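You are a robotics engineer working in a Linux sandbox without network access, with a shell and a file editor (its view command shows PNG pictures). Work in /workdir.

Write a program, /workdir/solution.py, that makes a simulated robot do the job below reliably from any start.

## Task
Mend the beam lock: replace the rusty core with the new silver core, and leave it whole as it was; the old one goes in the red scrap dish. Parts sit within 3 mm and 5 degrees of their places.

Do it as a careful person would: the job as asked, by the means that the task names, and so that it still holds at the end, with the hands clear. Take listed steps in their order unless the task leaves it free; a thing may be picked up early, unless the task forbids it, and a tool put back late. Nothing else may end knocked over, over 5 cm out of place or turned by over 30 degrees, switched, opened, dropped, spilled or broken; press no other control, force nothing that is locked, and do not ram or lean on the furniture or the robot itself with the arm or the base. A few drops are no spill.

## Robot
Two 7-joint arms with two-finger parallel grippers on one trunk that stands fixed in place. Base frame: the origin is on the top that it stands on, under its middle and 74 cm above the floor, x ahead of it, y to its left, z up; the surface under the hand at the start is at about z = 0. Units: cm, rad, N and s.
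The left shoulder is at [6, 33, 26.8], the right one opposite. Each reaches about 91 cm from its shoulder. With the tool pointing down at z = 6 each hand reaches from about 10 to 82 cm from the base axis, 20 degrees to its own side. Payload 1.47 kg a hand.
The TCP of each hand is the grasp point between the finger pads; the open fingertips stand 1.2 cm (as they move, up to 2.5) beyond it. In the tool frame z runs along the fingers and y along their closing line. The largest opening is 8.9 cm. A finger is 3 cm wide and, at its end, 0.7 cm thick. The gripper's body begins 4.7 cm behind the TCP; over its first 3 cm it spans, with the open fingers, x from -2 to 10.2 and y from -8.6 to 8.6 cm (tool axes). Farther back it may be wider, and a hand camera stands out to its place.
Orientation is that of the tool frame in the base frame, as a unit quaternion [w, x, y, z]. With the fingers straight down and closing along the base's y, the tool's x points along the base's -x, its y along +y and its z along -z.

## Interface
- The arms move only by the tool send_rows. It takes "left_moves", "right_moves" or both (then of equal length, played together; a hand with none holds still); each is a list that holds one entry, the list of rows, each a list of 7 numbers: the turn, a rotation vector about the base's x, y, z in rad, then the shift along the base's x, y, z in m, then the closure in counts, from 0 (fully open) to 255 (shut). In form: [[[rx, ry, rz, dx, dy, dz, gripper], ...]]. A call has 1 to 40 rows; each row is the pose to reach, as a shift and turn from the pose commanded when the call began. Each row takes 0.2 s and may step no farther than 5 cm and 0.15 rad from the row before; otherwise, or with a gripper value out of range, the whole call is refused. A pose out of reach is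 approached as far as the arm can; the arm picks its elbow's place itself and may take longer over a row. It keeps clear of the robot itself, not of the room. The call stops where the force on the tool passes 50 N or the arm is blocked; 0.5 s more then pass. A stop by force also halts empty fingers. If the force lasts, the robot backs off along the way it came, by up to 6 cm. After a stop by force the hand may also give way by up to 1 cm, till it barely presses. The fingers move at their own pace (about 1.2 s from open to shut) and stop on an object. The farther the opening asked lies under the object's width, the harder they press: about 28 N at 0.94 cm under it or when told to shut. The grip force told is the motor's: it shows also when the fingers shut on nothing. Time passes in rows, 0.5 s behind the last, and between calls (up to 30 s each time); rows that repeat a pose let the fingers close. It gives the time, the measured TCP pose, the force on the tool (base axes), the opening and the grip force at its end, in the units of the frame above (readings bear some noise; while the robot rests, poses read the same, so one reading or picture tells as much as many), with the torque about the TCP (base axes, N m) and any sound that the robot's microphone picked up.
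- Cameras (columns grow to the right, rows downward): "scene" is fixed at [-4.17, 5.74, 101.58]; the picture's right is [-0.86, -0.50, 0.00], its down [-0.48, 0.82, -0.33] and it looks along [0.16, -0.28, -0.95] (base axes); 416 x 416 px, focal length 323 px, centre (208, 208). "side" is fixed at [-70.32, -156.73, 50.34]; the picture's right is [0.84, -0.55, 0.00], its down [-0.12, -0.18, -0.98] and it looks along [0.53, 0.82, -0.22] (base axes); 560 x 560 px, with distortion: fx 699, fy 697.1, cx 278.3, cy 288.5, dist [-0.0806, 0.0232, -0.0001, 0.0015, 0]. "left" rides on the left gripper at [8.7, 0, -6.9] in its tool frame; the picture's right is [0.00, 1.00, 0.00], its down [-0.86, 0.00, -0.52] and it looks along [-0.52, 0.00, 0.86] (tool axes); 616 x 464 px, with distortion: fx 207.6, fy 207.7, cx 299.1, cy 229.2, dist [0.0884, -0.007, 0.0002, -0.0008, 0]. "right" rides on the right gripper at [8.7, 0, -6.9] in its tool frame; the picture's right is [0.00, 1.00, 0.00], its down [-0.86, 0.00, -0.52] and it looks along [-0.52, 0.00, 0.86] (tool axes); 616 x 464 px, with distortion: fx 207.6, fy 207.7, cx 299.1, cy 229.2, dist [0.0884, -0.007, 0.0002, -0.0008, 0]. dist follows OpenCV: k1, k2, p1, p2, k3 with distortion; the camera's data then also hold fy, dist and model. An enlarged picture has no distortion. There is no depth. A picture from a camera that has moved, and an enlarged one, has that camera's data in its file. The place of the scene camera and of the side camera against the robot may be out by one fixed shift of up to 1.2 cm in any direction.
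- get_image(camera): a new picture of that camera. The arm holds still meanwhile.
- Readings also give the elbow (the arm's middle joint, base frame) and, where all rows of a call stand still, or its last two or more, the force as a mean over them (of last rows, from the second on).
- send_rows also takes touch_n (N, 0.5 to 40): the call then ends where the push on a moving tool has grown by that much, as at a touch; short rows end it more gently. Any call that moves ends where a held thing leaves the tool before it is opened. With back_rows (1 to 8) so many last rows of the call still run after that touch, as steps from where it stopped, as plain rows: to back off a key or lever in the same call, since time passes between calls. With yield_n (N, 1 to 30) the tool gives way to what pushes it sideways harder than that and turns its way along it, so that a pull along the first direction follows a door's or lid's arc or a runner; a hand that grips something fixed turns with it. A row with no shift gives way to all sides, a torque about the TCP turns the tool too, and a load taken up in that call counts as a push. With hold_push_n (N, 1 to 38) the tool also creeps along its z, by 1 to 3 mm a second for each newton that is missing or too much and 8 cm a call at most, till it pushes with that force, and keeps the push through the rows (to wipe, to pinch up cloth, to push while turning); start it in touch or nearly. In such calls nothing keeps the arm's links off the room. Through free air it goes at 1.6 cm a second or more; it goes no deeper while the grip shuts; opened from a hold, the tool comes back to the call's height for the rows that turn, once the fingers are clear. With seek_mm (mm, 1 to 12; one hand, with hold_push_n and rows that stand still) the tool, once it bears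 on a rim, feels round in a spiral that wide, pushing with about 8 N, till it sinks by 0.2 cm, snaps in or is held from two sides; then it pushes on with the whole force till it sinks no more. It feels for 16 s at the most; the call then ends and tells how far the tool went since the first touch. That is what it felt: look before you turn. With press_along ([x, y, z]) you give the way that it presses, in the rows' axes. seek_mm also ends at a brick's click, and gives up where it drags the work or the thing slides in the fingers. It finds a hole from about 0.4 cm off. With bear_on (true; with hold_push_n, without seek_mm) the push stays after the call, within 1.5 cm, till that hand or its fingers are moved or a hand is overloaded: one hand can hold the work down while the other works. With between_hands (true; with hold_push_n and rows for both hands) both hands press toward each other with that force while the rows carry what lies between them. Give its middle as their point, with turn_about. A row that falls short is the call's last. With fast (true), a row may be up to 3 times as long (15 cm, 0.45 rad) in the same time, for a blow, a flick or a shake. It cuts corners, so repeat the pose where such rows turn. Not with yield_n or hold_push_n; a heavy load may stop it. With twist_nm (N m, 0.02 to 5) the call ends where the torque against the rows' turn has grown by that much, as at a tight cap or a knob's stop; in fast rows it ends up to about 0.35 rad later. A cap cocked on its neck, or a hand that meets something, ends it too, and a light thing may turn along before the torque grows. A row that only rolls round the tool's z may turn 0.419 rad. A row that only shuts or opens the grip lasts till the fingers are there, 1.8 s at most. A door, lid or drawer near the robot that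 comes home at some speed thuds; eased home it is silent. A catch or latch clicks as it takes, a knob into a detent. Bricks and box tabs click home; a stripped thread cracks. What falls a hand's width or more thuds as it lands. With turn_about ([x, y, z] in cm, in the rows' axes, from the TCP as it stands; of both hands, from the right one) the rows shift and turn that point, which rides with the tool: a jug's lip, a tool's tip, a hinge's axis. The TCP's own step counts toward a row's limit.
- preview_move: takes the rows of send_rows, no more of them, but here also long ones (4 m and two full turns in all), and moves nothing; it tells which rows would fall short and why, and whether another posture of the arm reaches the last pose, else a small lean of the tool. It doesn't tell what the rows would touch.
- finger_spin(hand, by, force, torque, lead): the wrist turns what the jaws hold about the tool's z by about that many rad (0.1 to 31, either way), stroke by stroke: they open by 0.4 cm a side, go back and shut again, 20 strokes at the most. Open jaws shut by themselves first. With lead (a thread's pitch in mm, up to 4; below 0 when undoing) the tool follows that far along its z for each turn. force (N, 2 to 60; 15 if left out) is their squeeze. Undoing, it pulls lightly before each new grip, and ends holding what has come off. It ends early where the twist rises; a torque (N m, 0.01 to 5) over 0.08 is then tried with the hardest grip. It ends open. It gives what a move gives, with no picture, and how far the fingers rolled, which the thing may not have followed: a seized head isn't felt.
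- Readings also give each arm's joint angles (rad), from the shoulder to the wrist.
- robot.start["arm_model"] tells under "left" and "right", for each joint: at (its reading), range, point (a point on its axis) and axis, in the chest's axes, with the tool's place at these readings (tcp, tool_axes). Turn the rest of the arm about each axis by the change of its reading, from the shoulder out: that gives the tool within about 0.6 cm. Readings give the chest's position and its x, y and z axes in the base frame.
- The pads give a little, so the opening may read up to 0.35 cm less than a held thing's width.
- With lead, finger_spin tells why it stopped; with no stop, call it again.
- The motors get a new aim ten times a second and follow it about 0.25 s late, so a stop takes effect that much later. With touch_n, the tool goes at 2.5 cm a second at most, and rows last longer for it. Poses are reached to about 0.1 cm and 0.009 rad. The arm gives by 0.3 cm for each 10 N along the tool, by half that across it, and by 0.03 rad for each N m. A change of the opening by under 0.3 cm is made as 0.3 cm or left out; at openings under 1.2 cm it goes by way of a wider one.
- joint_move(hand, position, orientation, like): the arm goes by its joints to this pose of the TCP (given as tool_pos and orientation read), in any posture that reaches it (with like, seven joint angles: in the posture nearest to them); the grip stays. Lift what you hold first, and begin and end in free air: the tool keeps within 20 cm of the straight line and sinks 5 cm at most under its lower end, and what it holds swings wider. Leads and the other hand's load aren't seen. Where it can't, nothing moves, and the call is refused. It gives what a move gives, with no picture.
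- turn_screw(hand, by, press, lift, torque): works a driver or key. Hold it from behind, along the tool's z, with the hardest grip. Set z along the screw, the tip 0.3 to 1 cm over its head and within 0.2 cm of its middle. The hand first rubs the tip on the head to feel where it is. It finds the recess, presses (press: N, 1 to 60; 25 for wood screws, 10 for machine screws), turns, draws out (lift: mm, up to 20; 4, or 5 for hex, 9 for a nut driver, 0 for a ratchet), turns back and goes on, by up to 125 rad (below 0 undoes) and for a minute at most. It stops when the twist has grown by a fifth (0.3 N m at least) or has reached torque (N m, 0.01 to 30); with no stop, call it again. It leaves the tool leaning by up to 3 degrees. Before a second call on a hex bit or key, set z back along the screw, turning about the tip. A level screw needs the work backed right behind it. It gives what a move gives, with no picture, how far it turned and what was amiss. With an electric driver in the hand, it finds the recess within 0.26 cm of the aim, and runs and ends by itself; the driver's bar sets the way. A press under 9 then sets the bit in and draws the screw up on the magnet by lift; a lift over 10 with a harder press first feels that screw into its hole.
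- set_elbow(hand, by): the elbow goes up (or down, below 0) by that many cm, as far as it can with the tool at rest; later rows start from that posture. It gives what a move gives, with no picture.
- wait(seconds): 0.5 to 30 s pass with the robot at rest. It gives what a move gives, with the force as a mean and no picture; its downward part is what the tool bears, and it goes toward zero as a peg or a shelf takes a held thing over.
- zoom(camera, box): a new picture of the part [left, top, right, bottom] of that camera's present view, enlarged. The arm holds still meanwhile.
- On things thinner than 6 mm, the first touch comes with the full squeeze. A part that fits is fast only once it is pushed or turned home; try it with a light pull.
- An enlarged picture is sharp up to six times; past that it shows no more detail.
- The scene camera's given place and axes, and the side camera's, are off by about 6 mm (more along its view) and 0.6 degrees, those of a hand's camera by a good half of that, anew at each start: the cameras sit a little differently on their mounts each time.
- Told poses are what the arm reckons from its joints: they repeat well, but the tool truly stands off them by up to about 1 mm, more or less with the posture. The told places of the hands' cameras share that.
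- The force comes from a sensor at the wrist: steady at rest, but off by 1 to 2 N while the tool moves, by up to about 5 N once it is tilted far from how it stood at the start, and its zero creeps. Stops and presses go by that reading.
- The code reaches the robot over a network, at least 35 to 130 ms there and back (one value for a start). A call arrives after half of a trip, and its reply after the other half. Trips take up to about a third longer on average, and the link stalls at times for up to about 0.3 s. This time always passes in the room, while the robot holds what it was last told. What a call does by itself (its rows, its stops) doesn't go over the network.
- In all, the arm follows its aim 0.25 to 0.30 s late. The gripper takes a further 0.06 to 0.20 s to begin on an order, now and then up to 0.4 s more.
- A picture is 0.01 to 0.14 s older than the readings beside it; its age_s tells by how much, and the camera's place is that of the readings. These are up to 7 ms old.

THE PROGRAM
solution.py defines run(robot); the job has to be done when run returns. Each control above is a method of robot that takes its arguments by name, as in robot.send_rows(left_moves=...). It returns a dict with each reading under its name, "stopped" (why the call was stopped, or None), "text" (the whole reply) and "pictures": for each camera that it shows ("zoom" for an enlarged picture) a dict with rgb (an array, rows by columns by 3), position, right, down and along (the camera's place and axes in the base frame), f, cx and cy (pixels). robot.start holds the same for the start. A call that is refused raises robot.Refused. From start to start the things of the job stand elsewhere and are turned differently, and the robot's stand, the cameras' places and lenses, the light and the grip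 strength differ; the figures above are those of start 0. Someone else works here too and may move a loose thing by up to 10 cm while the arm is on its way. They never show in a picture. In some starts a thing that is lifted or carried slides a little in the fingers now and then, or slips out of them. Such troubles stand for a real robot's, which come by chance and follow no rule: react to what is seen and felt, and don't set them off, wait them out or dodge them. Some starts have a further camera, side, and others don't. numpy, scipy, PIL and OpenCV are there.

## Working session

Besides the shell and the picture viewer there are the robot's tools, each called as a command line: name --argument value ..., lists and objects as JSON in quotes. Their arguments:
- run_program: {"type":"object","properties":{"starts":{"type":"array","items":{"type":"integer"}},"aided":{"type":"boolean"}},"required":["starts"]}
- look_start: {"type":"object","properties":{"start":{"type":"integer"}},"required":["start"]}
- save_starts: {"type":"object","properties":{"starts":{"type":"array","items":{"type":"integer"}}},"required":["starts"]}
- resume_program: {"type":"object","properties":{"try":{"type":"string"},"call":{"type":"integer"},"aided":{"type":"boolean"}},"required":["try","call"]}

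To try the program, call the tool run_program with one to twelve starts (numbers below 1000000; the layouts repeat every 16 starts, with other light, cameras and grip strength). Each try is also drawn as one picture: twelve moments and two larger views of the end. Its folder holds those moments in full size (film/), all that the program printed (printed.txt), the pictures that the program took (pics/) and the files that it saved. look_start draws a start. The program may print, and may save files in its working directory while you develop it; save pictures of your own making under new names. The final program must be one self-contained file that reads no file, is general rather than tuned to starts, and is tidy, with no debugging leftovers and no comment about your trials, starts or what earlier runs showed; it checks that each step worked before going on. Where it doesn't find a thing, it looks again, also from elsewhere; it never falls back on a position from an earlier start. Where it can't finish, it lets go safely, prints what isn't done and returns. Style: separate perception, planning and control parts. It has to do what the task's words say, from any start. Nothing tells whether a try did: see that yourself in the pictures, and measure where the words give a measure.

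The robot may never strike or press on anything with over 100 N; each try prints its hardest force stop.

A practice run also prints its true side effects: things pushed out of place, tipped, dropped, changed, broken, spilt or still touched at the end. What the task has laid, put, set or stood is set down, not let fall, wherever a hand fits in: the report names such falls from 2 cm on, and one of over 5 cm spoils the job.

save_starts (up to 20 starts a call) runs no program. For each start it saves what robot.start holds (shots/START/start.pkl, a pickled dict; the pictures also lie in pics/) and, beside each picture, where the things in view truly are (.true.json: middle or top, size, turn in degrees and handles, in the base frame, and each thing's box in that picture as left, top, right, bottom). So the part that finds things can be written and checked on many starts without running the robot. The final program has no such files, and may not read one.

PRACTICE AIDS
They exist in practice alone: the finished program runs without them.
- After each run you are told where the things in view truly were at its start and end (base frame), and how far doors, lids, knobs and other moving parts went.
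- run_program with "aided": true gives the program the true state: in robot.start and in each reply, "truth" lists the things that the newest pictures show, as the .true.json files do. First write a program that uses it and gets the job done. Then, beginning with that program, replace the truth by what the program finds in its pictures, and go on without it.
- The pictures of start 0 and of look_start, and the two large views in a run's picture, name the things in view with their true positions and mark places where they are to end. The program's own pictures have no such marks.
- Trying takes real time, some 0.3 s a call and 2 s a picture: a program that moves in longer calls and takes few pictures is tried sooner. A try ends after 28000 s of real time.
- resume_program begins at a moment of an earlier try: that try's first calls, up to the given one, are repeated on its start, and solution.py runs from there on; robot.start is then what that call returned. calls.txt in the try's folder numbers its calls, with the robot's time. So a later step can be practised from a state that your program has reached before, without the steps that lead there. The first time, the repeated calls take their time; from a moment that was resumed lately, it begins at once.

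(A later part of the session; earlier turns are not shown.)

```bash
cd /workdir; cat src/a_head.py src/b1_shapes.py src/b2_models.py
```

```text
"""Replaces the rusty core of the beam lock with the new silver one.

Parts: geometry, perception, planning, control, and the job that joins them.
Lengths are in cm, angles in rad unless a name says degrees, forces in N.
"""
import contextlib
import enum
import functools
import itertools
from dataclasses import dataclass, replace

import cv2
import numpy as np
from scipy.spatial import ConvexHull
from scipy.spatial.distance import cdist
from scipy.spatial.transform import Rotation

# =============================================================================
# Geometry
# =============================================================================

X, Y, UP = np.eye(3)
DOWN = np.diag([-1.0, 1.0, -1.0])       # the tool with its fingers straight down
SIDES = ("left", "right")
FULL_OPENING = 8.88


class Failure(Exception):
    """A step that could not be done."""


def other_side(side):
    return SIDES[1 - SIDES.index(side)]


def unit(v):
    return np.asarray(v, float) / np.linalg.norm(v, axis=-1, keepdims=True)


def spin(axis, angle):
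    """Rotation matrices about one axis, for one angle or for many."""
    return Rotation.from_rotvec(np.multiply.outer(angle, axis)).as_matrix()


def rotvec(rot):
    return Rotation.from_matrix(rot).as_rotvec()


class Pose:
    """A frame: its origin and its axes (the columns of rot)."""

    def __init__(self, pos=(0, 0, 0), rot=np.eye(3)):
        self.pos, self.rot = np.array(pos, float), np.array(rot, float)

    @staticmethod
    def level(x, y, z, yaw):
        return Pose([x, y, z], spin(UP, yaw))

    @property
    def yaw(self):
        return np.arctan2(self.rot[1, 0], self.rot[0, 0])

    def __call__(self, points):
        return np.asarray(points, float) @ self.rot.T + self.pos

    def __matmul__(self, other):
        return Pose(self(other.pos), self.rot @ other.rot)

    def inverse(self):
        return Pose(-self.pos @ self.rot, self.rot.T)

    def local(self, points):
        return (np.asarray(points, float) - self.pos) @ self.rot

    def shifted(self, by):
        return Pose(self.pos + by, self.rot)

    def turned(self, axis, angle):
        """This frame, turned about one of its own axes."""
        return Pose(self.pos, self.rot @ spin(axis, angle))

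    def gap(self, other):
        """Distance and angle to another frame."""
        return np.linalg.norm(self.pos - other.pos), np.linalg.norm(rotvec(self.rot.T @ other.rot))


def fingertip(opening):
    """How far the fingertips stand beyond the TCP at an opening."""
    return np.sqrt(5.5 ** 2 - (opening / 2 - 0.8935) ** 2) - 2.969


# =============================================================================
# Perception: shapes and their edges in a picture
# =============================================================================

def circle(radius, z, x=0.0, y=0.0):
    angles = np.arange(24) * np.pi / 12
    return np.c_[x + radius * np.cos(angles), y + radius * np.sin(angles), np.full(24, z)]


def oblong(half_x, half_y, corner, z, x=0.0, y=0.0):
    """A level rectangle with rounded corners."""
    quarter, step = np.divmod(np.arange(20), 5)
    angles = (quarter + step / 4) * np.pi / 2
    signs = np.array([[1, 1], [-1, 1], [-1, -1], [1, -1]])[quarter]
    flat = signs * [half_x - corner, half_y - corner] + corner * np.c_[np.cos(angles), np.sin(angles)]
    return np.c_[flat + [x, y], np.full(20, z)]


def prism(top, bottom):
    """The solid under a level contour, down to a height."""
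    return np.vstack([top, top * [1, 1, 0] + bottom * UP])


def cuboid(xs, ys, zs):
    return np.array(list(itertools.product(xs, ys, zs)), float)


@dataclass
class Shape:
    """Points along the edges of convex solids and along marks on them, and the solids' faces."""
    points: np.ndarray
    tangents: np.ndarray
    normals: np.ndarray     # of the two faces that meet at each point
    sharp: np.ndarray       # whether the edge shows also where it is no outline
    hulls: list

    @staticmethod
    def of(solids=(), rims=(), lines=(), spacing=0.1):
        """Solids are given by their corners, rims as level contours, lines as (from, to, one facing or two)."""
        edges, hulls = [(a, b, facings[0], facings[-1]) for a, b, *facings in lines], []
        for rim in rims:
            edges += [(a, b, UP, UP) for a, b in zip(rim, np.roll(rim, 1, 0))]
        for corners in solids:
            hull = ConvexHull(corners)
            hulls.append(np.unique(hull.equations.round(5), axis=0))
            for face, k in itertools.product(range(len(hull.simplices)), range(3)):
                one, two = hull.equations[face, :3], hull.equations[hull.neighbors[face, k], :3]
                if face < hull.neighbors[face, k] and one @ two < 0.9999:
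                    edges.append((*corners[np.delete(hull.simplices[face], k)], one, two))
        a, b, one, two = np.array(edges, float).swapaxes(0, 1)
        lengths = np.linalg.norm(b - a, axis=1)
        along = np.arange(spacing / 2, lengths.sum(), spacing)
        edge = np.searchsorted(np.cumsum(lengths), along)
        tangents = unit(b[edge] - a[edge])
        cosine = (one * two).sum(1)[edge]
        return Shape(b[edge] - tangents * (np.cumsum(lengths)[edge] - along)[:, None], tangents,
                     np.stack([one, two], 1)[edge], (cosine < 0.8) | (cosine > 0.9999), hulls)

    def at(self, pose):
        hulls = [np.c_[faces[:, :3] @ pose.rot.T, faces[:, 3] - faces[:, :3] @ (pose.pos @ pose.rot)]
                 for faces in self.hulls]
        return Shape(pose(self.points), self.tangents @ pose.rot.T, self.normals @ pose.rot.T, self.sharp, hulls)

    def __add__(self, other):
        return Shape(np.vstack([self.points, other.points]), np.vstack([self.tangents, other.tangents]),
                     np.vstack([self.normals, other.normals]), np.r_[self.sharp, other.sharp],
                     self.hulls + other.hulls)


def hidden(points, eye, hulls):
    """Which points lie in or behind some convex solids, seen from an eye."""
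    covered = np.zeros(len(points), bool)
    for faces in hulls:
        inside = -(points @ faces[:, :3].T + faces[:, 3] + 0.02)
        outward = (eye - points) @ faces[:, :3].T + 1e-9
        enters = np.where(outward < 0, inside / outward, 0).max(1, initial=0)
        covered |= enters < np.where(outward > 0, inside / outward, 1).min(1, initial=1)
    return covered


def heading(across, count):
    """Which of so many directions, over half a turn, each edge is square to."""
    return np.round(np.arctan2(across[:, 1], across[:, 0]) * count / np.pi).astype(int) % count


def balanced(evidence, across):
    """The mean evidence for some edges; the direction that is borne out worst counts for half."""
    weights = (across @ np.array([[1, 0.707, 0, -0.707], [0, 0.707, 1, 0.707]])) ** 8 + 1e-3
    return (evidence.mean(-1) + (evidence @ (weights / weights.sum(0)).astype(np.float32)).min(-1)) / 2


class View:
    """A picture without distortion, its camera's pose, and the solids that may block its sight."""

    EDGE = 0.015    # a step in the log of the brightness, per pixel, that makes a clear edge

    def __init__(self, picture, camera, blockers=()):
        self.rgb, self.camera, self.blockers = picture["rgb"], camera, list(blockers)
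        self.focal, self.centre = picture["f"], np.array([picture["cx"], picture["cy"]])
        self.size = np.array(self.rgb.shape[1::-1])
        self.levels = np.log(cv2.GaussianBlur(self.rgb.astype(np.float32), (0, 0), 0.9) + 18)

    def project(self, points):
        seen = self.camera.local(points)
        return seen[..., :2] / np.maximum(seen[..., 2:], 0.1) * self.focal + self.centre

    def scale(self, point):
        """Pixels to the cm at a point."""
        return self.focal / max(self.camera.local(point)[2], 1)

    def shows(self, points, blockers=None):
        pixels = self.project(points)
        inside = np.all((pixels > 3) & (pixels < self.size - 4), axis=1)
        inside[inside] = ~hidden(points[inside], self.camera.pos, self.blockers if blockers is None else blockers)
        return inside

    def around(self, layer, points, radius):
        """The mean of a layer of the picture within about a radius of each point."""
        column, row = np.clip(self.project(points).round().astype(int), 0, self.size - 1).T
        width = 1 + int(2 * radius * self.scale(points.mean(0)))
        return cv2.blur(layer.astype(np.float32), (width, width))[row, column]

    def edges(self, shape, most, cell=2, sliding=False):
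        """Points of a shape's edges that the picture should show, and their directions in the picture.

        Of the points that run the same way through a cell of pixels, one is kept."""
        facing = (shape.normals * (self.camera.pos - shape.points)[:, None]).sum(2) > 0
        keep = np.flatnonzero((facing[:, 0] != facing[:, 1]) | (shape.sharp & facing[:, 0]))
        keep = keep[::1 + len(keep) // (4 * most)]
        if sliding:
            keep = keep[~hidden(shape.points[keep], self.camera.pos, shape.hulls)]
        else:
            keep = keep[self.shows(shape.points[keep], shape.hulls + self.blockers)]
        points = shape.points[keep]
        pixels = self.project(points)
        across = unit((self.project(points + 1e-3 * shape.tangents[keep]) - pixels)[:, ::-1] * [1, -1] + 1e-12)
        keep = np.sort(np.unique(np.round(pixels / cell) @ [4, 1e5] + heading(across, 4), return_index=True)[1])
        keep = keep[np.linspace(0, len(keep) - 1, min(most, len(keep))).astype(int)]
        return points[keep], across[keep]

    def clearness(self):
        """For eight directions: how clear an edge runs through each pixel."""
        dx, dy = (cv2.Sobel(self.levels, cv2.CV_32F, 1 - k, k, scale=1 / 8) for k in (0, 1))
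        slopes = np.array([np.sqrt(((dx * np.cos(angle) + dy * np.sin(angle)) ** 2).mean(2))
                           for angle in np.arange(8, dtype=np.float32) * np.pi / 8])
        square = np.maximum(slopes - 1.5 * np.roll(slopes, 4, 0), 0) ** 2
        return square / (square + self.EDGE ** 2)

    def edge_maps(self, shrink):
        """For eight directions: how clear an edge lies near each pixel of the shrunk picture."""
        maps = []
        for clear in self.clearness:
            clear = cv2.dilate(clear, np.ones((1 + 2 * round(shrink / 2),) * 2))
            clear = cv2.resize(clear, None, fx=1 / shrink, fy=1 / shrink, interpolation=cv2.INTER_AREA)
            maps.append(np.pad((clear + cv2.dilate(clear, np.ones((3, 3)))) / 2, 1, constant_values=0.25))
        return np.array(maps)

    def nearest_edges(self, pixels, across, reach):
        """Looks square to each expected edge. Gives the offset of the likeliest one and its clearness."""
        offsets = np.arange(-np.ceil(2 * reach) - 2, np.ceil(2 * reach) + 3)
        samples = (pixels[:, None, None] + offsets[:, None, None] * across[:, None, None]
                   + np.arange(-2, 3)[:, None] * (across[:, ::-1] * [1, -1])[:, None, None])
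        samples = samples.reshape(len(pixels), -1, 2).astype(np.float32)
        profile = cv2.remap(self.levels, samples, None, cv2.INTER_LINEAR, borderMode=cv2.BORDER_REPLICATE)
        profile = profile.reshape(len(pixels), len(offsets), 5, 3).mean(2)
        slope = np.linalg.norm(profile[:, 2:] - profile[:, :-2], axis=2) / (2 * 3 ** 0.5)
        before, middle, after = slope[:, :-2], slope[:, 1:-1], slope[:, 2:]
        peaks = offsets[2:-2] + 0.5 * (before - after) / np.minimum(before - 2 * middle + after, -1e-9)
        clear = np.where((middle >= before) & (middle > after), middle ** 2 / (middle ** 2 + self.EDGE ** 2), 0)
        best = (clear * np.exp(-0.5 * (peaks / reach) ** 2)).argmax(1)
        rows = np.arange(len(pixels))
        return np.clip(peaks[rows, best], offsets[0], offsets[-1]), clear[rows, best]

    def support(self, shape):
        """The share of a shape's edges that the picture bears out."""
        points, across = self.edges(shape, 600)
        if len(points) < 8:
            return 0.0
        miss, clear = self.nearest_edges(self.project(points), across, 1.5)
        return balanced(clear * np.exp(-0.5 * (miss / 1.5) ** 2), across)


def nudged(pose, pivot, change):
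    """A pose after a shift and a turn, both given in a pivot's frame."""
    return pivot @ Pose(change[:3], Rotation.from_rotvec(change[3:]).as_matrix()) @ pivot.inverse() @ pose


def search(view, shape, guesses, shifts, step, count):
    """Slides some guesses of a shape's pose by many shifts. Gives the best few poses that differ."""
    middle = guesses[0](shape.points.mean(0)) + shifts.mean(0)
    shrink = max(1.05, 0.5 * step * view.scale(middle))
    maps = view.edge_maps(shrink)
    _, height, width = maps.shape
    # Shifts are taken in patches, within which the shape shows the same edges.
    patch = np.round((shifts - shifts.mean(0)) / (0.3 * np.linalg.norm(middle - view.camera.pos))) @ [1, 1e2, 1e4]
    found = []
    for guess, some in itertools.product(guesses, [shifts[patch == k] for k in np.unique(patch)]):
        points, across = view.edges(shape.at(guess.shifted(some.mean(0))), 150, 2 * shrink, np.ptp(shifts, axis=0).max() > 5)
        if len(points) < 12:
            continue
        x, y, z = (view.camera.local(points - some.mean(0)).T[:, None].astype(np.float32)
                   + (some @ view.camera.rot).T[:, :, None].astype(np.float32))
        zoom, (left, top) = np.float32(view.focal / shrink) / np.maximum(z, 0.1), (view.centre + 0.5) / shrink + 1
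        column = np.clip(x * zoom + np.float32(left), 0, width - 1).astype(np.int32)
        row = np.clip(y * zoom + np.float32(top), 0, height - 1).astype(np.int32)
        scores = balanced(maps.ravel()[(heading(across, 8) * height + row) * width + column], across)
        found.append((scores.max(), guess.shifted(some[scores.argmax()])))
    best, probes = [], shape.points[::1 + len(shape.points) // 200]
    for score, pose in sorted(found, key=lambda entry: -entry[0]):
        if len(best) < count and all(cdist(pose(probes), old(probes)).min(1).max() > 3 * step for old in best):
            best.append(pose)
            pose.score = score
    return best


def fit(sights, guess, pivot, doubts, reach, start=None):
    """Moves a pose until the edges of its shapes meet those in their views, given as (view, shape).

    Doubts tell how far the guess may be off along and about the pivot's axes; reach is how far the
    start may be off, in cm. Gives the pose and its support."""
    doubts = np.array(doubts, float)
    off = pivot.inverse() @ (start or guess) @ guess.inverse() @ pivot
    change = np.r_[off.pos, rotvec(off.rot)]
    for share in (1, 0.7, 0.5, 0.35, 0.25, 0.15, 0.1, 0):
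        pose, rows, misses, weights = nudged(guess, pivot, change), [], [], []
        for view, shape in sights:
            points, across = view.edges(shape.at(pose), 400)
            if len(points) < 8:
                continue
            pixels = view.project(points)
            width = max(share * reach * view.scale(points.mean(0)), 1.3)
            miss, clear = view.nearest_edges(pixels, across, width)
            moved = [view.project(nudged(guess, pivot, change + 1e-4 * axis)(pose.local(points))) for axis in np.eye(6)]
            rows.append(((np.array(moved) - pixels) * across).sum(2).T * doubts / 1e-4 / (0.5 * width))
            misses.append(miss / (0.5 * width))
            weights.append(clear * min(1, 50 / len(points)))
        if not rows:
            return guess, 0.0
        rows, misses, weights, stride = np.vstack(rows), np.concatenate(misses), np.concatenate(weights), np.zeros(6)
        for _ in range(4):
            trusted = rows.T * weights / (1 + (misses - rows @ stride) ** 2 / 2)
            stride = np.linalg.solve(trusted @ rows + np.eye(6), trusted @ misses - change / (doubts + 1e-9))
        change = change + stride * doubts
    pose = nudged(guess, pivot, change)
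    return pose, np.mean([view.support(shape.at(pose)) for view, shape in sights])


def grid(reach, step, axes=(X, Y)):
    """Shifts along two axes, out to a reach."""
    line = step * np.arange(-np.ceil(reach / step), np.ceil(reach / step) + 1)
    return np.array(list(itertools.product(line, line))) @ np.array(axes)


# =============================================================================
# Perception: what the things look like
# =============================================================================

def slab(half_thickness, *profile):
    """The edges of a flat piece that stands in the x-z plane, from its half widths at some heights."""
    contour = np.array([[-x, 0, z] for x, z in profile[::-1]] + [[x, 0, z] for x, z in profile])
    normals, half = unit(np.cross(np.diff(contour, axis=0), Y)), half_thickness * Y
    return ([(a + s * half, b + s * half, s * Y, normal) for a, b, normal in zip(contour, contour[1:], normals) for s in (-1, 1)]
            + [(a - half, a + half, one, two) for a, one, two in zip(contour[1:], normals, normals[1:]) if a[2] < 0.3])


def hoop(radius, wire, z):
    """A ring of wire that stands in the x-z plane."""
    around, over = (angles.ravel() for angles in np.meshgrid(np.arange(96) * np.pi / 48, np.arange(12) * np.pi / 6))

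    def normal(around, over):
        return np.c_[np.cos(over) * np.cos(around), np.sin(over), np.cos(over) * np.sin(around)]

    points = radius * normal(around, 0 * over) + wire * normal(around, over) + z * UP
    along, across = (Shape(points, unit(np.cross(*pair)), np.stack(pair, 1), np.zeros(len(points), bool), [])
                     for pair in [(normal(around, over - 0.26), normal(around, over + 0.26)),
                                  (normal(around - 0.033, over + 0.01), normal(around + 0.033, over + 0.01))])
    return along + across


def turned_part(*profile):
    """A round solid about the z axis, from its radii at some heights."""
    return np.vstack([circle(radius, z) for radius, z in profile])


HOUSING = prism(oblong(2.8, 4.7, 0.7, 7.5), 4.7)
BEAM_SHAPE = Shape.of([prism(oblong(19.8, 5.45, 0.8, 3.6), 1.0), HOUSING], spacing=0.4)

HOUSING_SHAPE = Shape.of(
    [HOUSING]
    + [prism(oblong(1.3, 1.4, 0.2, 7.7, y=y), 7.5) for y in (-2.8, 2.8)]
    + [np.vstack([prism(circle(0.3, 8.25, x, -3), 7.7), circle(0.2, 8.35, x, -3)]) for x in (-0.8, 0.8)],
    [circle(0.22, 7.7, y=2.8), circle(0.72, 7.5)])

PLATE_SHAPE = Shape.of(
    [prism(oblong(1.68, 4.18, 0.6, 0.78), 0)],
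    [circle(0.86, 0.8), circle(0.22, 0.8, y=2.8), circle(0.4, 0.8, -0.8, -3), circle(0.4, 0.8, 0.8, -3)])
PLATE_SHAPE += Shape.of(
    rims=[circle(0.86, 0.0), circle(0.22, 0.0, y=2.8), circle(0.4, 0.0, -0.8, -3), circle(0.4, 0.0, 0.8, -3)]).at(Pose(rot=DOWN))

PLATE_LETTERS = grid(1, 0.1) * [1.1, 0.25, 0] + [0, -1.6, 0.8]      # where its upper side bears a word

CORE_BARREL = Shape.of(
    [turned_part((0.45, 0), (0.61, 0.15), (0.61, 0.41)), turned_part((0.61, 0.55), (0.61, 2.2)),
     turned_part((0.95, 2.2), (0.95, 2.4)), turned_part((0.755, 2.4), (0.755, 3.12), (0.68, 3.2))], spacing=0.06)

WAFER = np.array([[-0.21, 0.61, 0], [0.21, 0.61, 0], [0.21, 0.61, 0.09], [-0.21, 0.61, 0.09]])

CORE_SLOT = Shape.of(rims=[oblong(0.39, 0.121, 0.005, 3.2)], spacing=0.04)

CORE_SHAPE = CORE_BARREL + CORE_SLOT + Shape.of(
    [cuboid((0.55 * s, 0.95 * s), (-0.14, 0.14), (1.92, 2.2)) for s in (-1, 1)],
    lines=[(*WAFER[[k - 1, k]] * [1, s, 1] + z * UP, s * Y)
           for s in (-1, 1) for z in (0.745, 0.995, 1.245, 1.495) for k in range(4)], spacing=0.06)

KEY_SHAPE = Shape.of(
    [np.vstack([cuboid((inset - x, x - inset), (-y, y), (4 - z + inset, 4 + z - inset))
                for x, z in ((0.68, 1.28), (1.18, 0.78)) for inset, y in ((0.0, 0.18), (0.03, 0.27), (0.1, 0.3))])],
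    lines=slab(0.1, (0.12, 0.0), (0.35, 0.25), (0.26, 0.52), (0.34, 0.82), (0.25, 1.1), (0.31, 1.42), (0.25, 1.7),
               (0.35, 2.0), (0.35, 2.35), (0.65, 2.35), (0.65, 2.7)), spacing=0.04)

PIN_SHAFT = Shape.of([turned_part((0.06, 0.0), (0.11, 0.12), (0.11, 2.3)), turned_part((0.36, 2.3), (0.36, 2.55))],
                     spacing=0.03)
PIN_SHAPE = PIN_SHAFT + hoop(0.95, 0.115, 3.58)

# Seen from the plane of its ring, the pin shows only the ring's outer side.
PIN_EDGE_ON = PIN_SHAFT + Shape.of(
    [turned_part(*[(0.95 + 0.115 * np.cos(over), 0.115 * np.sin(over)) for over in np.arange(-3, 4) * np.pi / 6])],
    spacing=0.03).at(Pose([0, 0, 3.58], spin(X, np.pi / 2)))

STAND_BLOCKS = [(1.6, 1.2, 2.3, 3.4, -2.0), (1.0, 1.0, 2.3, 3.4, 3.0), (1.6, 1.6, 2.1, -3.2, -2.0)]

STAND_SHAPE = (
    Shape.of([prism(oblong(6.47, 5.47, 0.1, 0.87), 0)], spacing=0.3)
    + Shape.of([prism(oblong(a, b, 0.2, top, x, y), 0.9) for a, b, top, x, y in STAND_BLOCKS],
               [oblong(0.45, 0.18, 0.01, 2.3, 3.4, -2), circle(0.25, 2.3, 3.4, 3), circle(0.7, 2.1, -3.2, -2)]))

DISH_SHAPE = Shape.of(rims=[oblong(6.42, 4.95, 1.0, 2.97)], spacing=0.2)

# The leaflet's sheet leans back from its lower edge. Its lower half is looked for, with the lines between its panels.
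SHEET = Pose(rot=spin(X, -0.47))
LEAFLET_SHAPE = Shape.of(
    lines=[(SHEET([x, 0, 0.9]), SHEET([x, 0, 14.5]), SHEET(-Y)) for x in (-21.0, -10.0, 5.0, 21.0)]
    + [(SHEET([-20.0, 0, z]), SHEET([20.0, 0, z]), SHEET(-Y)) for z in (0.1, 14.5)], spacing=0.3)
LEAFLET_SHAPE.hulls += Shape.of([SHEET(cuboid((-21, 21), (0.1, 0.5), (0, 30)))]).hulls


def finger_lines(opening):
    """Edges of the two fingers that stand out against the background, in the tool frame."""
    tip, lines = fingertip(opening), []
    for s in (-1, 1):
        inner, outer = s * opening / 2, s * (opening / 2 + 0.694)
        lines += [([-1.437, inner, tip - 2.7], [-1.437, inner, tip - 0.5], X),
                  ([-1.1, inner, tip - 0.189], [1.1, inner, tip - 0.189], X),
                  ([1.62, outer, tip - 0.9], [1.62, outer, tip - 0.35], X),
                  ([1.57, outer - s * 0.12, tip - 0.255], [1.57, outer - s * 0.38, tip - 0.255], X)]
    return Shape.of(lines=lines, spacing=0.05)


@functools.lru_cache
def gripper_shape(opening):
    """Solids that cover the gripper, in the tool frame."""
    half, tip, solids = opening / 2, fingertip(opening), [cuboid((-2.5, 3.2), (-5, 5), (-14, -4.2))]
    for s in (-1, 1):
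        solids += [cuboid((-1.55, 1.7), (s * (half - 0.03), s * (half + 0.8)), (tip - 5.5, tip - 0.15)),
                   np.vstack([cuboid((-1.6, 1.7), (s * (half + 0.2), s * (half + 1.8)), [tip - 2.2]),
                              cuboid((-1.9, 1.9), (s * 1.0, s * (4.5 + 0.6 * half)), [-5])])]
    return Shape.of(solids, spacing=0.6)
```

```bash
cd /workdir; cat src/b3_scene.py
```

```text
# =============================================================================
# Perception: the things of the job, and where they are
# =============================================================================

def box(middle, half, frame=Pose()):
    return frame @ Pose(middle), np.array(half, float)


def lying(height, slope, roll=0.0):
    """The pose of a part on its side, with its tip at a height and its head toward +x."""
    return Pose([0, 0, height], spin(Y, np.pi / 2 - slope) @ spin(UP, np.pi / 2 + roll))


def from_above(height, yaw):
    """The two ways for the tool to take an upright part, in the part's frame."""
    return [Pose([0, 0, height], spin(UP, yaw + half_turn) @ DOWN) for half_turn in (0, np.pi)]


@dataclass(eq=False)
class Thing:
    name: str
    shape: Shape                # seen from near
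    boxes: list                 # what the arms keep clear of
    size: float                 # the radius of the part of it that is looked at
    spot: tuple                 # the middle of that part
    outline: Shape = None       # seen from afar, where that differs
    colour: object = None       # a test of (red, green, blue) that holds around its spot
    yaws: tuple = (0, 2 * np.pi)    # how it may be turned
    base: object = None         # the thing or hand that carries it
    local: Pose = None          # its pose there, or in the room; None while it isn't known
    trace: np.ndarray = None    # where it was when it went missing

    @property
    def pose(self):
        return self.base.pose @ self.local if self.base else self.local

    def put(self, pose, base=None):
        self.base, self.local = base, pose

    def lose(self):
        self.trace = self.pose.pos
        self.put(None)


@dataclass(eq=False)
class Socket:
    """A hole that takes a part."""
    base: Thing
    seats: list                 # the part's poses in it
    depth: float                # how far the part goes in
    lean: float = 0             # how far it may lean there


@dataclass(eq=False)
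class Part(Thing):
    """A part of the lock. Its frame has its origin at its lower end, and z up when it is fitted."""
    length: float = 0
    width: float = 0            # between the pads
    grips: list = ()
    home: Socket = None         # in the lock
    berth: Socket = None        # in the stand
    rests: list = ()            # how it may lie on level ground
    stem: float = None          # up to where it may be held while the other hand takes its head
    play: tuple = ()            # how far it may turn in the fingers, about the tool's axes
    in_grip: Shape = None       # seen from a hand that is set to take its head, where that differs
    round: bool = False         # whether its head can be gripped from all sides
    fallen: bool = False        # whether it lies where it fell, and not where it was set down

    @property
    def middle(self):
        return self.pose([0, 0, self.length / 2])

    @property
    def upright(self):
        return self.pose.rot[2, 2] > 0.88

    @property
    def upside_down(self):
        return self.pose.rot[2, 2] < -0.97

    @property
    def stands(self):
        """Whether it can stand upright on the table."""
        return any(rest.rot[2, 2] > 0.99 for rest in self.rests)

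    def on_table(self, pose):
        """Whether it rests on the bare table at a pose."""
        return any(abs(abs(rest.rot[2, 2]) - abs(pose.rot[2, 2])) < 0.07
                   and abs(rest([0, 0, self.length / 2])[2] - pose([0, 0, self.length / 2])[2]) < 0.2
                   and (self.stem or abs(pose.rot[2, 2]) > 0.995) for rest in self.rests)

    def stem_width(self, direction):
        """Its width along a direction in the room, where it is held for the other hand."""
        points = self.shape.points
        return np.ptp(self.pose(points[points[:, 2] < self.stem]) @ direction) if self.stem else self.width

    @property
    def thinnest(self):
        """The least width at which the fingers can have a hold on it."""
        return min(self.width, self.stem_width(self.pose.rot[:, 0]) if self.stem else self.length)

    @property
    def balls(self):
        return [[*point, 0.5] for point in self.shape.points[::40]]


def either_way(*place):
    return [Pose(place), Pose(place).turned(UP, np.pi)]


class Scene:
    """What is known of the things on the table."""

    def __init__(self):
        self.lock = lock = Thing(
            "beam lock", HOUSING_SHAPE, [box([0, 0, 2.3], [19.8, 5.5, 2.3]), box([0, 0, 2.48], [19.8, 3.5, 2.48]),
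                                         box([0, 0, 3.85], [2.8, 4.7, 3.85])]
            + [box([0, 0, -0.6], [3.1, 2.3, 0.6], Pose([14.5, 2.5 * s, 6.2], spin(X, 0.46 * s))) for s in (-1, 1)],
            6.0, (0, 0, 8), BEAM_SHAPE)
        self.stand = stand = Thing(
            "stand", STAND_SHAPE, [box([0, 0, 0.45], [6.5, 5.5, 0.45])]
            + [box([x, y, top / 2], [a, b, top / 2]) for a, b, top, x, y in STAND_BLOCKS], 8.5, (0, 1, 0.9),
            colour=lambda r, g, b: (r > 1.25 * b) & (r < 1.8 * g))
        self.dish = Thing(
            "scrap dish", DISH_SHAPE, [box([0, 0, 0.2], [6.5, 5, 0.2])]
            + [box([6.3 * s, 0, 1.5], [0.2, 5, 1.5]) for s in (-1, 1)]
            + [box([0, 4.8 * s, 1.5], [6.5, 0.2, 1.5]) for s in (-1, 1)], 9.5, (0, 0, 1.5),
            colour=lambda r, g, b: r > 1.3 * g)
        self.leaflet = Thing(
            "leaflet", LEAFLET_SHAPE, [box([0, 3, 15], [21, 3, 15.5], SHEET), box([0, 12, 4], [21, 8, 4])],
            24.0, (0, 2, 4), yaws=(-2.6, -0.5))
        self.key = Part(
            "key", KEY_SHAPE, [box([0, 0, 2.65], [1.2, 0.5, 2.65])], 4.0, (0, 0, 4.1),
            colour=lambda r, g, b: b > 1.26 * g, length=5.3, width=0.6, grips=from_above(5.55, 0),
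            home=Socket(lock, [Pose([0, 0, 6.15])], 2.35), berth=Socket(stand, either_way(3.4, -2, 0.9), 1.4, 0.2),
            rests=[lying(0.3, 0), lying(1.18, 0, np.pi / 2)], stem=2.2, play=(0.015, 0.05, 0.01))
        self.pin = Part(
            "ring pin", PIN_SHAPE, [box([0, 0, 2.35], [1.1, 0.4, 2.35])], 3.6, (0, 0, 2.4),
            length=4.7, width=0.24, grips=from_above(5.4, 0),
            home=Socket(lock, [Pose([0, 2.8, 6.2])], 2.3), berth=Socket(stand, either_way(3.4, 3, 0.9), 1.4, 0.2),
            rests=[lying(0.66, -0.12), lying(0.1, 0.11)], stem=1.9, play=(0.02, 0.05, 0.02), in_grip=PIN_EDGE_ON)
        self.plate = Part(
            "plate", PLATE_SHAPE, [box([0, 0, 0.4], [1.7, 4.2, 0.4])], 6.0, (0, 0, 0.8),
            length=0.8, width=3.4, grips=from_above(2.57, np.pi / 2),
            home=Socket(lock, [Pose([0, 0, 7.7])], 0.8),
            rests=[Pose()], play=(0.02, 0.06, 0.01))
        self.old_core = self.core("rusty core", lambda r, g, b: r > 1.5 * b)
        self.new_core = self.core("new core", lambda r, g, b: r < 1.5 * b)
        self.things = [self.lock, self.stand, self.dish, self.leaflet,
                       self.key, self.pin, self.plate, self.old_core, self.new_core]
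        for part in (self.key, self.pin, self.plate, self.old_core):
            part.put(part.home.seats[0], lock)

    def core(self, name, colour):
        return Part(
            name, CORE_SHAPE, [box([0, 0, 1.6], [0.95, 0.95, 1.6])], 3.0, (0, 0, 2.4), CORE_BARREL, colour,
            length=3.2, width=1.48, grips=from_above(5.04, np.pi / 2),
            home=Socket(self.lock, either_way(0, 0, 5.3), 2.2),
            rests=[lying(0.6, 0.164), Pose(), Pose([0, 0, 3.2], DOWN)], stem=1.55, play=(0.02, 0.06, 0.06),
            in_grip=CORE_BARREL, round=True)

    def known(self):
        return [thing for thing in self.things
                if thing.local is not None and (thing.base is None or thing.base.pose is not None)]

    def standing(self, but=None):
        """The known things that no hand holds."""
        return [thing for thing in self.known() if thing is not but and thing.base in (None, *self.things)]

    def lies_free(self, part, pose):
        """Whether a part at a pose rests on the bare table, apart from the other parts."""
        return part.on_table(pose) and all(np.linalg.norm((other.middle - pose(part.spot))[:2]) > 3.2 for other in self.standing(part)
                                           if isinstance(other, Part) and other.base is None)

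    def ground(self, points, but=None):
        """The height of what a thing would lie on at each point."""
        heights = np.zeros(len(points))
        for thing in self.standing(but):
            if thing in (self.lock, self.stand, self.dish) or (thing is self.plate and thing.upright):
                for frame, half in thing.boxes:
                    top = thing.pose @ frame @ Pose(half[2] * UP)
                    on_top = points - np.outer(top.local(points)[:, 2] / top.rot[2, 2], UP)
                    over = np.all(np.abs(top.local(on_top)[:, :2]) < half[:2], axis=1)
                    heights[over] = np.maximum(heights[over], on_top[over, 2])
        return heights


def best_of(fits, near=None):
    """Of some poses with their supports, the one that is borne out best; a small move from a pose is preferred."""
    return max(fits, key=lambda entry: entry[1] - (0.1 * sum(near.gap(entry[0])) if near else 0), default=(near, 0))


class Eyes:
    """Finds things with the hands' cameras, and enters them in the scene."""

    MOUNT = Pose([8.67, 0, -6.9], spin(Y, -np.radians(31.16)) @ spin(UP, np.pi / 2))
    SURE = 0.52     # the share of a shape's edges that a picture has to bear out
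    LIKELY = 0.4    # the same, for a thing that is expected at its place
    CERTAIN = 0.63  # the same, for a small part that may be anywhere
    LEANS = [spin(axis, angle) for axis in (X, Y) for angle in (-0.55, 0.55)]

    def __init__(self, robot, scene):
        self.robot, self.scene = robot, scene
        self.mounts = {}      # how the cameras sit on their hands, once that is measured

    # ---- pictures

    def picture(self, hand, point, radius):
        """An enlarged picture of what lies within a radius of a point, and the tool's pose with it."""
        lens = self.robot.start["pictures"][hand.side]
        frame = np.array(lens["rgb"].shape[1::-1])
        seen = (hand.pose @ self.MOUNT).local(point)
        ray = seen[:2] / max(seen[2], 1)
        half = np.clip(lens["f"] * radius / max(seen[2], 1), frame[0] / 12, frame[0] / 2) * frame / frame[0]
        middle = lens["f"] * ray * (1 + lens["dist"][0] * min(ray @ ray, 2)) + [lens["cx"], lens["cy"]]
        middle = np.clip(middle, half, frame - half)
        corners = [int(round(value)) for value in np.r_[middle - half, middle + half]]
        picture = self.robot.zoom(camera=hand.side, box=corners)["pictures"]["zoom"]
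        axes = Rotation.from_matrix(np.c_[picture["right"], picture["down"], picture["along"]]).as_matrix()
        return picture, Pose(hand.pose.pos, axes @ self.MOUNT.rot.T)

    def view(self, hand, point, radius, subjects=()):
        """A view in which the grippers and all things but the subjects may block the sight."""
        picture, tool = self.picture(hand, point, radius)
        shapes = [gripper_shape(one.opening).at(one.pose) for one in (hand, hand.other)]
        shapes += [shape.at(thing.pose) for thing in self.scene.known() if thing not in subjects
                   for shape in (thing.shape, thing.outline) if shape]
        return View(picture, tool @ self.mounts[hand.side], [hull for shape in shapes for hull in shape.hulls])

    def finger_sights(self, hand):
        """Views of the two fingers at their present opening, in the tool frame."""
        tips = [[0, s * hand.opening / 2, fingertip(hand.opening) - 0.8] for s in (-1, 1)]
        tips = tips if hand.opening > 2 else [np.mean(tips, 0)]
        return [(View(self.picture(hand, hand.pose(tip), 3.2)[0], self.MOUNT), finger_lines(hand.opening))
                for tip in tips]

    def calibrate(self, side, sights):
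        """Finds how a camera sits on its hand from where it sees the fingers. Tells whether it could."""
        pose, support = best_of(
            fit(sights, Pose(), self.MOUNT, [0.3] * 3 + [0.008] * 3, 0.2, start.shifted(depth * self.MOUNT.rot[:, 2]))
            for start in search(*sights[-1], [Pose()], grid(1.0, 0.06, self.MOUNT.rot.T[:2]), 0.06, 1)
            for depth in (0, -0.5, 0.5))
        log('  calibrated', side, support, (pose.inverse() @ self.MOUNT).pos - self.MOUNT.pos)
        if support > self.SURE:
            self.mounts[side] = pose.inverse() @ self.MOUNT
        return support > self.SURE

    # ---- things that stand or lie on the table

    def whole(self, thing):
        """The thing with the parts that are fitted to it, and their shape."""
        if isinstance(thing, Part):
            return [thing], thing.outline or thing.shape
        fitted = [part for part in self.scene.things if part.base is thing is self.scene.lock]
        return [thing, *fitted], sum((part.shape.at(part.local) for part in fitted), thing.shape)

    @staticmethod
    def has_colour(view, thing, spots):
        """Whether a view shows a thing's colour at each of some places where its spot may be."""
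        if not thing.colour:
            return np.ones(len(spots), bool)
        radius = thing.size / (6 if isinstance(thing, Part) else 3)
        return view.around(thing.colour(*np.moveaxis(view.rgb + 4.0, 2, 0)), spots, radius) > 0.4

    def may_be(self, views, thing, pose):
        """Whether what some views show at a pose has a thing's colour, and is not another part that is known there."""
        spot = pose([thing.spot])
        return (any(view.shows(spot)[0] and self.has_colour(view, thing, spot)[0] for view in views)
                and not any(other.shape is thing.shape and np.linalg.norm(other.pose(other.spot) - spot) < 1
                            for other in self.scene.standing(thing)))

    def refine(self, view, thing, guess, reach):
        """The pose near a guess, at its height and lean, that fits a view best, and its support."""
        shape, middle = self.whole(thing)[1], guess(np.multiply(thing.spot, 0.6))
        pivot, step = Pose(middle, spin(UP, np.arctan2(guess.rot[1, 2], guess.rot[0, 2]))), thing.size / 50
        loose = isinstance(thing, Part)
        turns = [nudged(guess, pivot, [0, 0, 0, 0, 0, angle]) for angle in np.arange(-3, 4) * (0.06 if loose else 0.03)]
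        raised = loose and not thing.on_table(guess)
        doubts = [0.5, 0.5, 0.15 if raised else 0.04, 0.05 * raised, 0.05 * raised + 0.02 * loose, 0.1]
        return best_of(fit([(view, shape)], start, pivot, doubts, 2 * step)
                       for start in search(view, shape, turns, grid(reach, step), step, 2))

    def right_side(self, views, thing, pose):
        """The plate's outline is the same from both sides: its pose, turned over if its word isn't where it should be."""
        if thing is not self.scene.plate:
            return pose
        turned = Pose([0, 0, thing.length], DOWN)
        pose = pose if pose.rot[2, 2] > 0 else pose @ turned
        letters = pose(PLATE_LETTERS)
        busy = max(view.around(view.clearness.max(0) > 0.7, letters, 0)[view.shows(letters)].sum() / len(letters)
                   for view in views)
        log('   letters', busy)
        return pose if busy > 0.1 else pose @ turned

    def locate(self, hand, thing, at=None):
        """Measures a thing that should be about where it was. Tells whether it is there."""
        point = thing.pose(thing.spot if at is None else at)
        view = self.view(hand, point, thing.size, self.whole(thing)[0])
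        pose, support = self.refine(view, thing, thing.pose, 1.3)
        note('locate', hand, thing, view, pose, support)
        enough = self.LIKELY if pose and pose.gap(thing.pose)[0] < 0.5 else self.SURE
        if support > enough:
            thing.put(pose)
        return support > enough

    def candidates(self, view, thing, rest, lean, point, radius):
        """The likeliest poses of a thing that rests in a given way, level or leaning, within a radius of a point."""
        loose, shape = isinstance(thing, Part), thing.outline or thing.shape
        step = max(0.2, thing.size / 25, radius / 55)
        shifts = grid(radius, step) + [point[0], point[1], 0]
        if lean is not None:
            rest = Pose(rot=lean) @ rest
            rest = rest.shifted(-rest(shape.points)[:, 2].min() * UP)
            near = [self.scene.ground(shifts + aside, thing) for aside in circle(0.6 * thing.size, 0)[::3]]
            shifts[:, 2] = np.min(near, 0)
            shifts = shifts[np.ptp(near, axis=0) > 0.8]
        elif loose:
            shifts[:, 2] = self.scene.ground(shifts, thing)
        if not len(shifts):
            return []
        rest = rest.shifted(rest(thing.spot) * [-1, -1, 0])
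        spots = shifts + rest(thing.spot)
        leaflet = self.scene.leaflet
        likely = view.shows(spots, leaflet.shape.at(leaflet.pose).hulls if loose else []) & (shifts[:, 0] > 0)
        likely &= self.has_colour(view, thing, spots)
        if loose:
            likely &= view.around(view.clearness.max(0), spots, thing.size / 2) > 0.06
        apart = np.clip(1.5 * step / np.linalg.norm(rest(shape.points)[:, :2], axis=1).max(), 0.065, 0.5)
        turns = [Pose.level(0, 0, 0, yaw) @ rest for yaw in np.arange(*thing.yaws, apart)]
        return search(view, shape, turns, shifts[likely], step, 3) if likely.any() else []

    def suspects(self, hand, thing, point, radius):
        """Where a thing, turned any way, may be within a radius of a point: poses with supports, the best first."""
        subjects, shape = self.whole(thing)
        view = self.view(hand, point, 1.2 * radius + thing.size / 2, subjects)
        ways = [(Pose(), None)]
        if isinstance(thing, Part):
            ways = [(rest, None) for rest in thing.rests] + [(thing.rests[0], lean) for lean in self.LEANS]
        fits, closer = [], []
        for rest, lean in ways:
            if best_of(fits)[1] > self.CERTAIN + 0.05:
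                break
            for guess in self.candidates(view, thing, rest, lean, point, radius):
                spot = guess(thing.spot)
                close = next((close for close in closer if np.linalg.norm(close.project(spot) - close.size / 2) < 90), None)
                if close is None:
                    if best_of(fits)[1] > self.CERTAIN + 0.05:
                        break
                    close = self.view(hand, spot, 1.4 * thing.size, subjects)
                    closer.append(close)
                for half_turn in (0, np.pi) if thing in (self.scene.lock, self.scene.plate) else (0,):
                    pose, support = self.refine(close, thing, guess.turned(UP, half_turn), max(0.6, thing.size / 8))
                    if support > self.LIKELY - 0.1 and self.may_be([close], thing, pose):
                        seen = close.shows(pose(shape.points[::5])).mean()
                        fits.append((self.right_side([close], thing, pose), support * min(1, seen / 0.7)))
                        note(f'discover {guess.score:.2f} {"" if lean is None else "lean"}', hand, thing, close, *fits[-1])
        return sorted(fits, key=lambda entry: -entry[1])

    def discover(self, hand, thing, point, radius):
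        """Looks for a thing that stands on the table within a radius of a point. Tells whether it is there."""
        pose, support = best_of(self.suspects(hand, thing, point, radius))
        if support > self.SURE:
            thing.put(pose)
        return support > self.SURE

    def resolve(self, hand, views, part, guesses):
        """Finds the height and lean of a part from two views, near some guesses. Tells whether both bear it out."""
        shape, middle, fits = part.outline or part.shape, [0, 0, part.length / 2], []
        turns = [Pose(guess(middle), spin(UP, yaw) @ spin(X, about_x) @ spin(Y, about_y) @ guess.rot) @ Pose(middle).inverse()
                 for guess in guesses for yaw in (-0.24, -0.12, 0, 0.12, 0.24)
                 for about_x, about_y in itertools.product((-0.6, -0.3, 0, 0.3, 0.6), repeat=2)]
        turns += [Pose(guesses[0](middle), spin(UP, yaw) @ spin(Y, slope) @ part.rests[0].rot) @ Pose(middle).inverse()
                  for yaw in np.arange(32) * np.pi / 16 for slope in (-0.5, -0.25, 0, 0.25, 0.5)]
        for first, second in (views, views[::-1]):
            for start in search(first, shape, turns, grid(1.5, 0.12), 0.12, 4):
                start = fit([(first, shape)], start, Pose(start(middle)), [0.3, 0.3, 0.3, 0.1, 0.1, 0.1], 0.2)[0]
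                along = np.outer(np.arange(-30, 31) * 0.1, unit(start(middle) - first.camera.pos))
                for start in search(second, shape, [start], along, 0.1, 1):
                    for reach in (0.4, 0.15):
                        start, support = fit([(view, shape) for view in views], start, Pose(start(middle)),
                                             [0.5, 0.5, 0.5, 0.2, 0.2, 0.2], reach)
                    points = start(shape.points[::5])
                    if points[:, 2].min() > -0.4 and self.may_be(views, part, start):
                        fits.append((start, support * min(1, np.mean([view.shows(points) for view in views]) / 0.6)))
        pose, support = best_of(fits)
        for view in views: note('resolve', hand, part, view, pose, support)
        if support > self.SURE:
            part.put(self.right_side(views, part, pose))
        return support > self.SURE

    def is_bare(self, hand, pose, half):
        """Tells whether a patch of the table shows no edges."""
        view = self.view(hand, pose.pos, 1.3 * max(half))
        points = pose(grid(1, 0.05) * [*half, 0])
        in_sight = np.all([view.shows(points + aside) for aside in circle(0.8, 0)[::6]], 0)
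        edges = view.around(view.edge_maps(3).max(0).repeat(3, 0).repeat(3, 1), points, 0) > 0.75
        busy = (edges & in_sight).sum() / max(in_sight.sum(), 1)
        log('  bare', busy, view.index)
        return busy < 0.05

    # ---- parts in a hand or in a socket

    def match(self, view, part, guess, pivot, doubts, turns, shifts):
        """Fits a part near a guess, starting from the best of some turns about a pivot and some shifts."""
        shape = part.in_grip or part.shape
        starts = search(view, shape, [nudged(guess, pivot, np.r_[0, 0, 0, turn]) for turn in turns], shifts, 0.06, 3)
        pose, support = best_of((fit([(view, shape)], guess, pivot, doubts, 0.12, start)
                                 for start in [guess, *starts]), guess)
        if part.round:      # only its slot tells how a core is turned
            rolls = [pose.turned(UP, roll) for roll in np.arange(-16, 16) * np.pi / 32]
            slot, clear = best_of(
                fit([(view, CORE_SLOT)], start, start @ Pose(part.length * UP), [0.1, 0.1, 0.01, 0, 0, 0.1], 0.08)
                for start in [pose, *search(view, CORE_SLOT, rolls, grid(0.16, 0.04, pose.rot.T[:2]), 0.04, 3)])
            return Pose(pose.pos, slot.rot), min(support, clear)
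        return pose, support

    def measure_hold(self, hand, sure_of_height):
        """Measures how the held part sits in the fingers. Tells whether it is seen there.

        A shift along the line of sight hardly shows: the part is taken to have kept its height, or else its lean."""
        part = hand.part
        view = self.view(hand, part.pose([0, 0, 0.45 * part.length]), 0.9 * part.size, [part])
        doubts = [0.3, 0.04, 0.012, *part.play] if sure_of_height else [0.012, 0.04, 0.4, *np.multiply(part.play, [1, 0.15, 1])]
        pose, support = self.match(view, part, part.pose, hand.pose @ Pose([0, 0, 1.5]), doubts,
                                   np.outer(np.arange(-8, 9) * 0.04, Y), grid(0.9, 0.06, hand.pose.rot.T[[0, 2]]))
        note('hold', hand, part, view, pose, support)
        if support > self.LIKELY:
            log('   slid', (hand.pose.inverse() @ pose).pos - part.local.pos, rotvec(hand.pose.rot.T @ pose.rot @ part.local.rot.T))
            part.put(hand.pose.inverse() @ pose, hand)
        return support > self.LIKELY

    def measure_offer(self, hand, part):
        """Measures the part that the other hand holds out, head first. Tells whether it is seen."""
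        view = self.view(hand, part.pose([0, 0, 0.7 * part.length]), part.size, [part])
        pose, support = self.match(view, part, part.pose, part.pose @ Pose([0, 0, part.length / 2]),
                                   [0.2, 0.2, 0.1, 0.04, 0.04, 0.1], np.outer(np.arange(-4, 5) * 0.1, UP),
                                   grid(0.8, 0.06, part.pose.rot.T[:2]))
        note('offer', hand, part, view, pose, support)
        if support > self.LIKELY:
            part.put(part.base.pose.inverse() @ pose, part.base)
        return support > self.LIKELY

    def measure_seat(self, hand, part, socket, seat, enough):
        """Measures a part that may stand in a socket, fully in or not. Tells whether it is there."""
        guess = socket.base.pose @ seat
        view = self.view(hand, guess([0, 0, 0.75 * part.length]), part.size, [part])
        turns = grid(socket.lean, 0.05)
        pose, support = self.match(view, part, guess, guess @ Pose([0, 0, socket.depth / 2]),
                                   [0.03, 0.03, 0.05 if socket.lean else 0.3, *[0.02 + socket.lean] * 3], turns,
                                   np.outer(np.arange(-0.06, 0.2 if socket.lean else socket.depth, 0.06), UP))
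        note('seat', hand, part, view, pose, support)
        if support > enough:
            part.put(socket.base.pose.inverse() @ pose, socket.base)
        return support > enough
```

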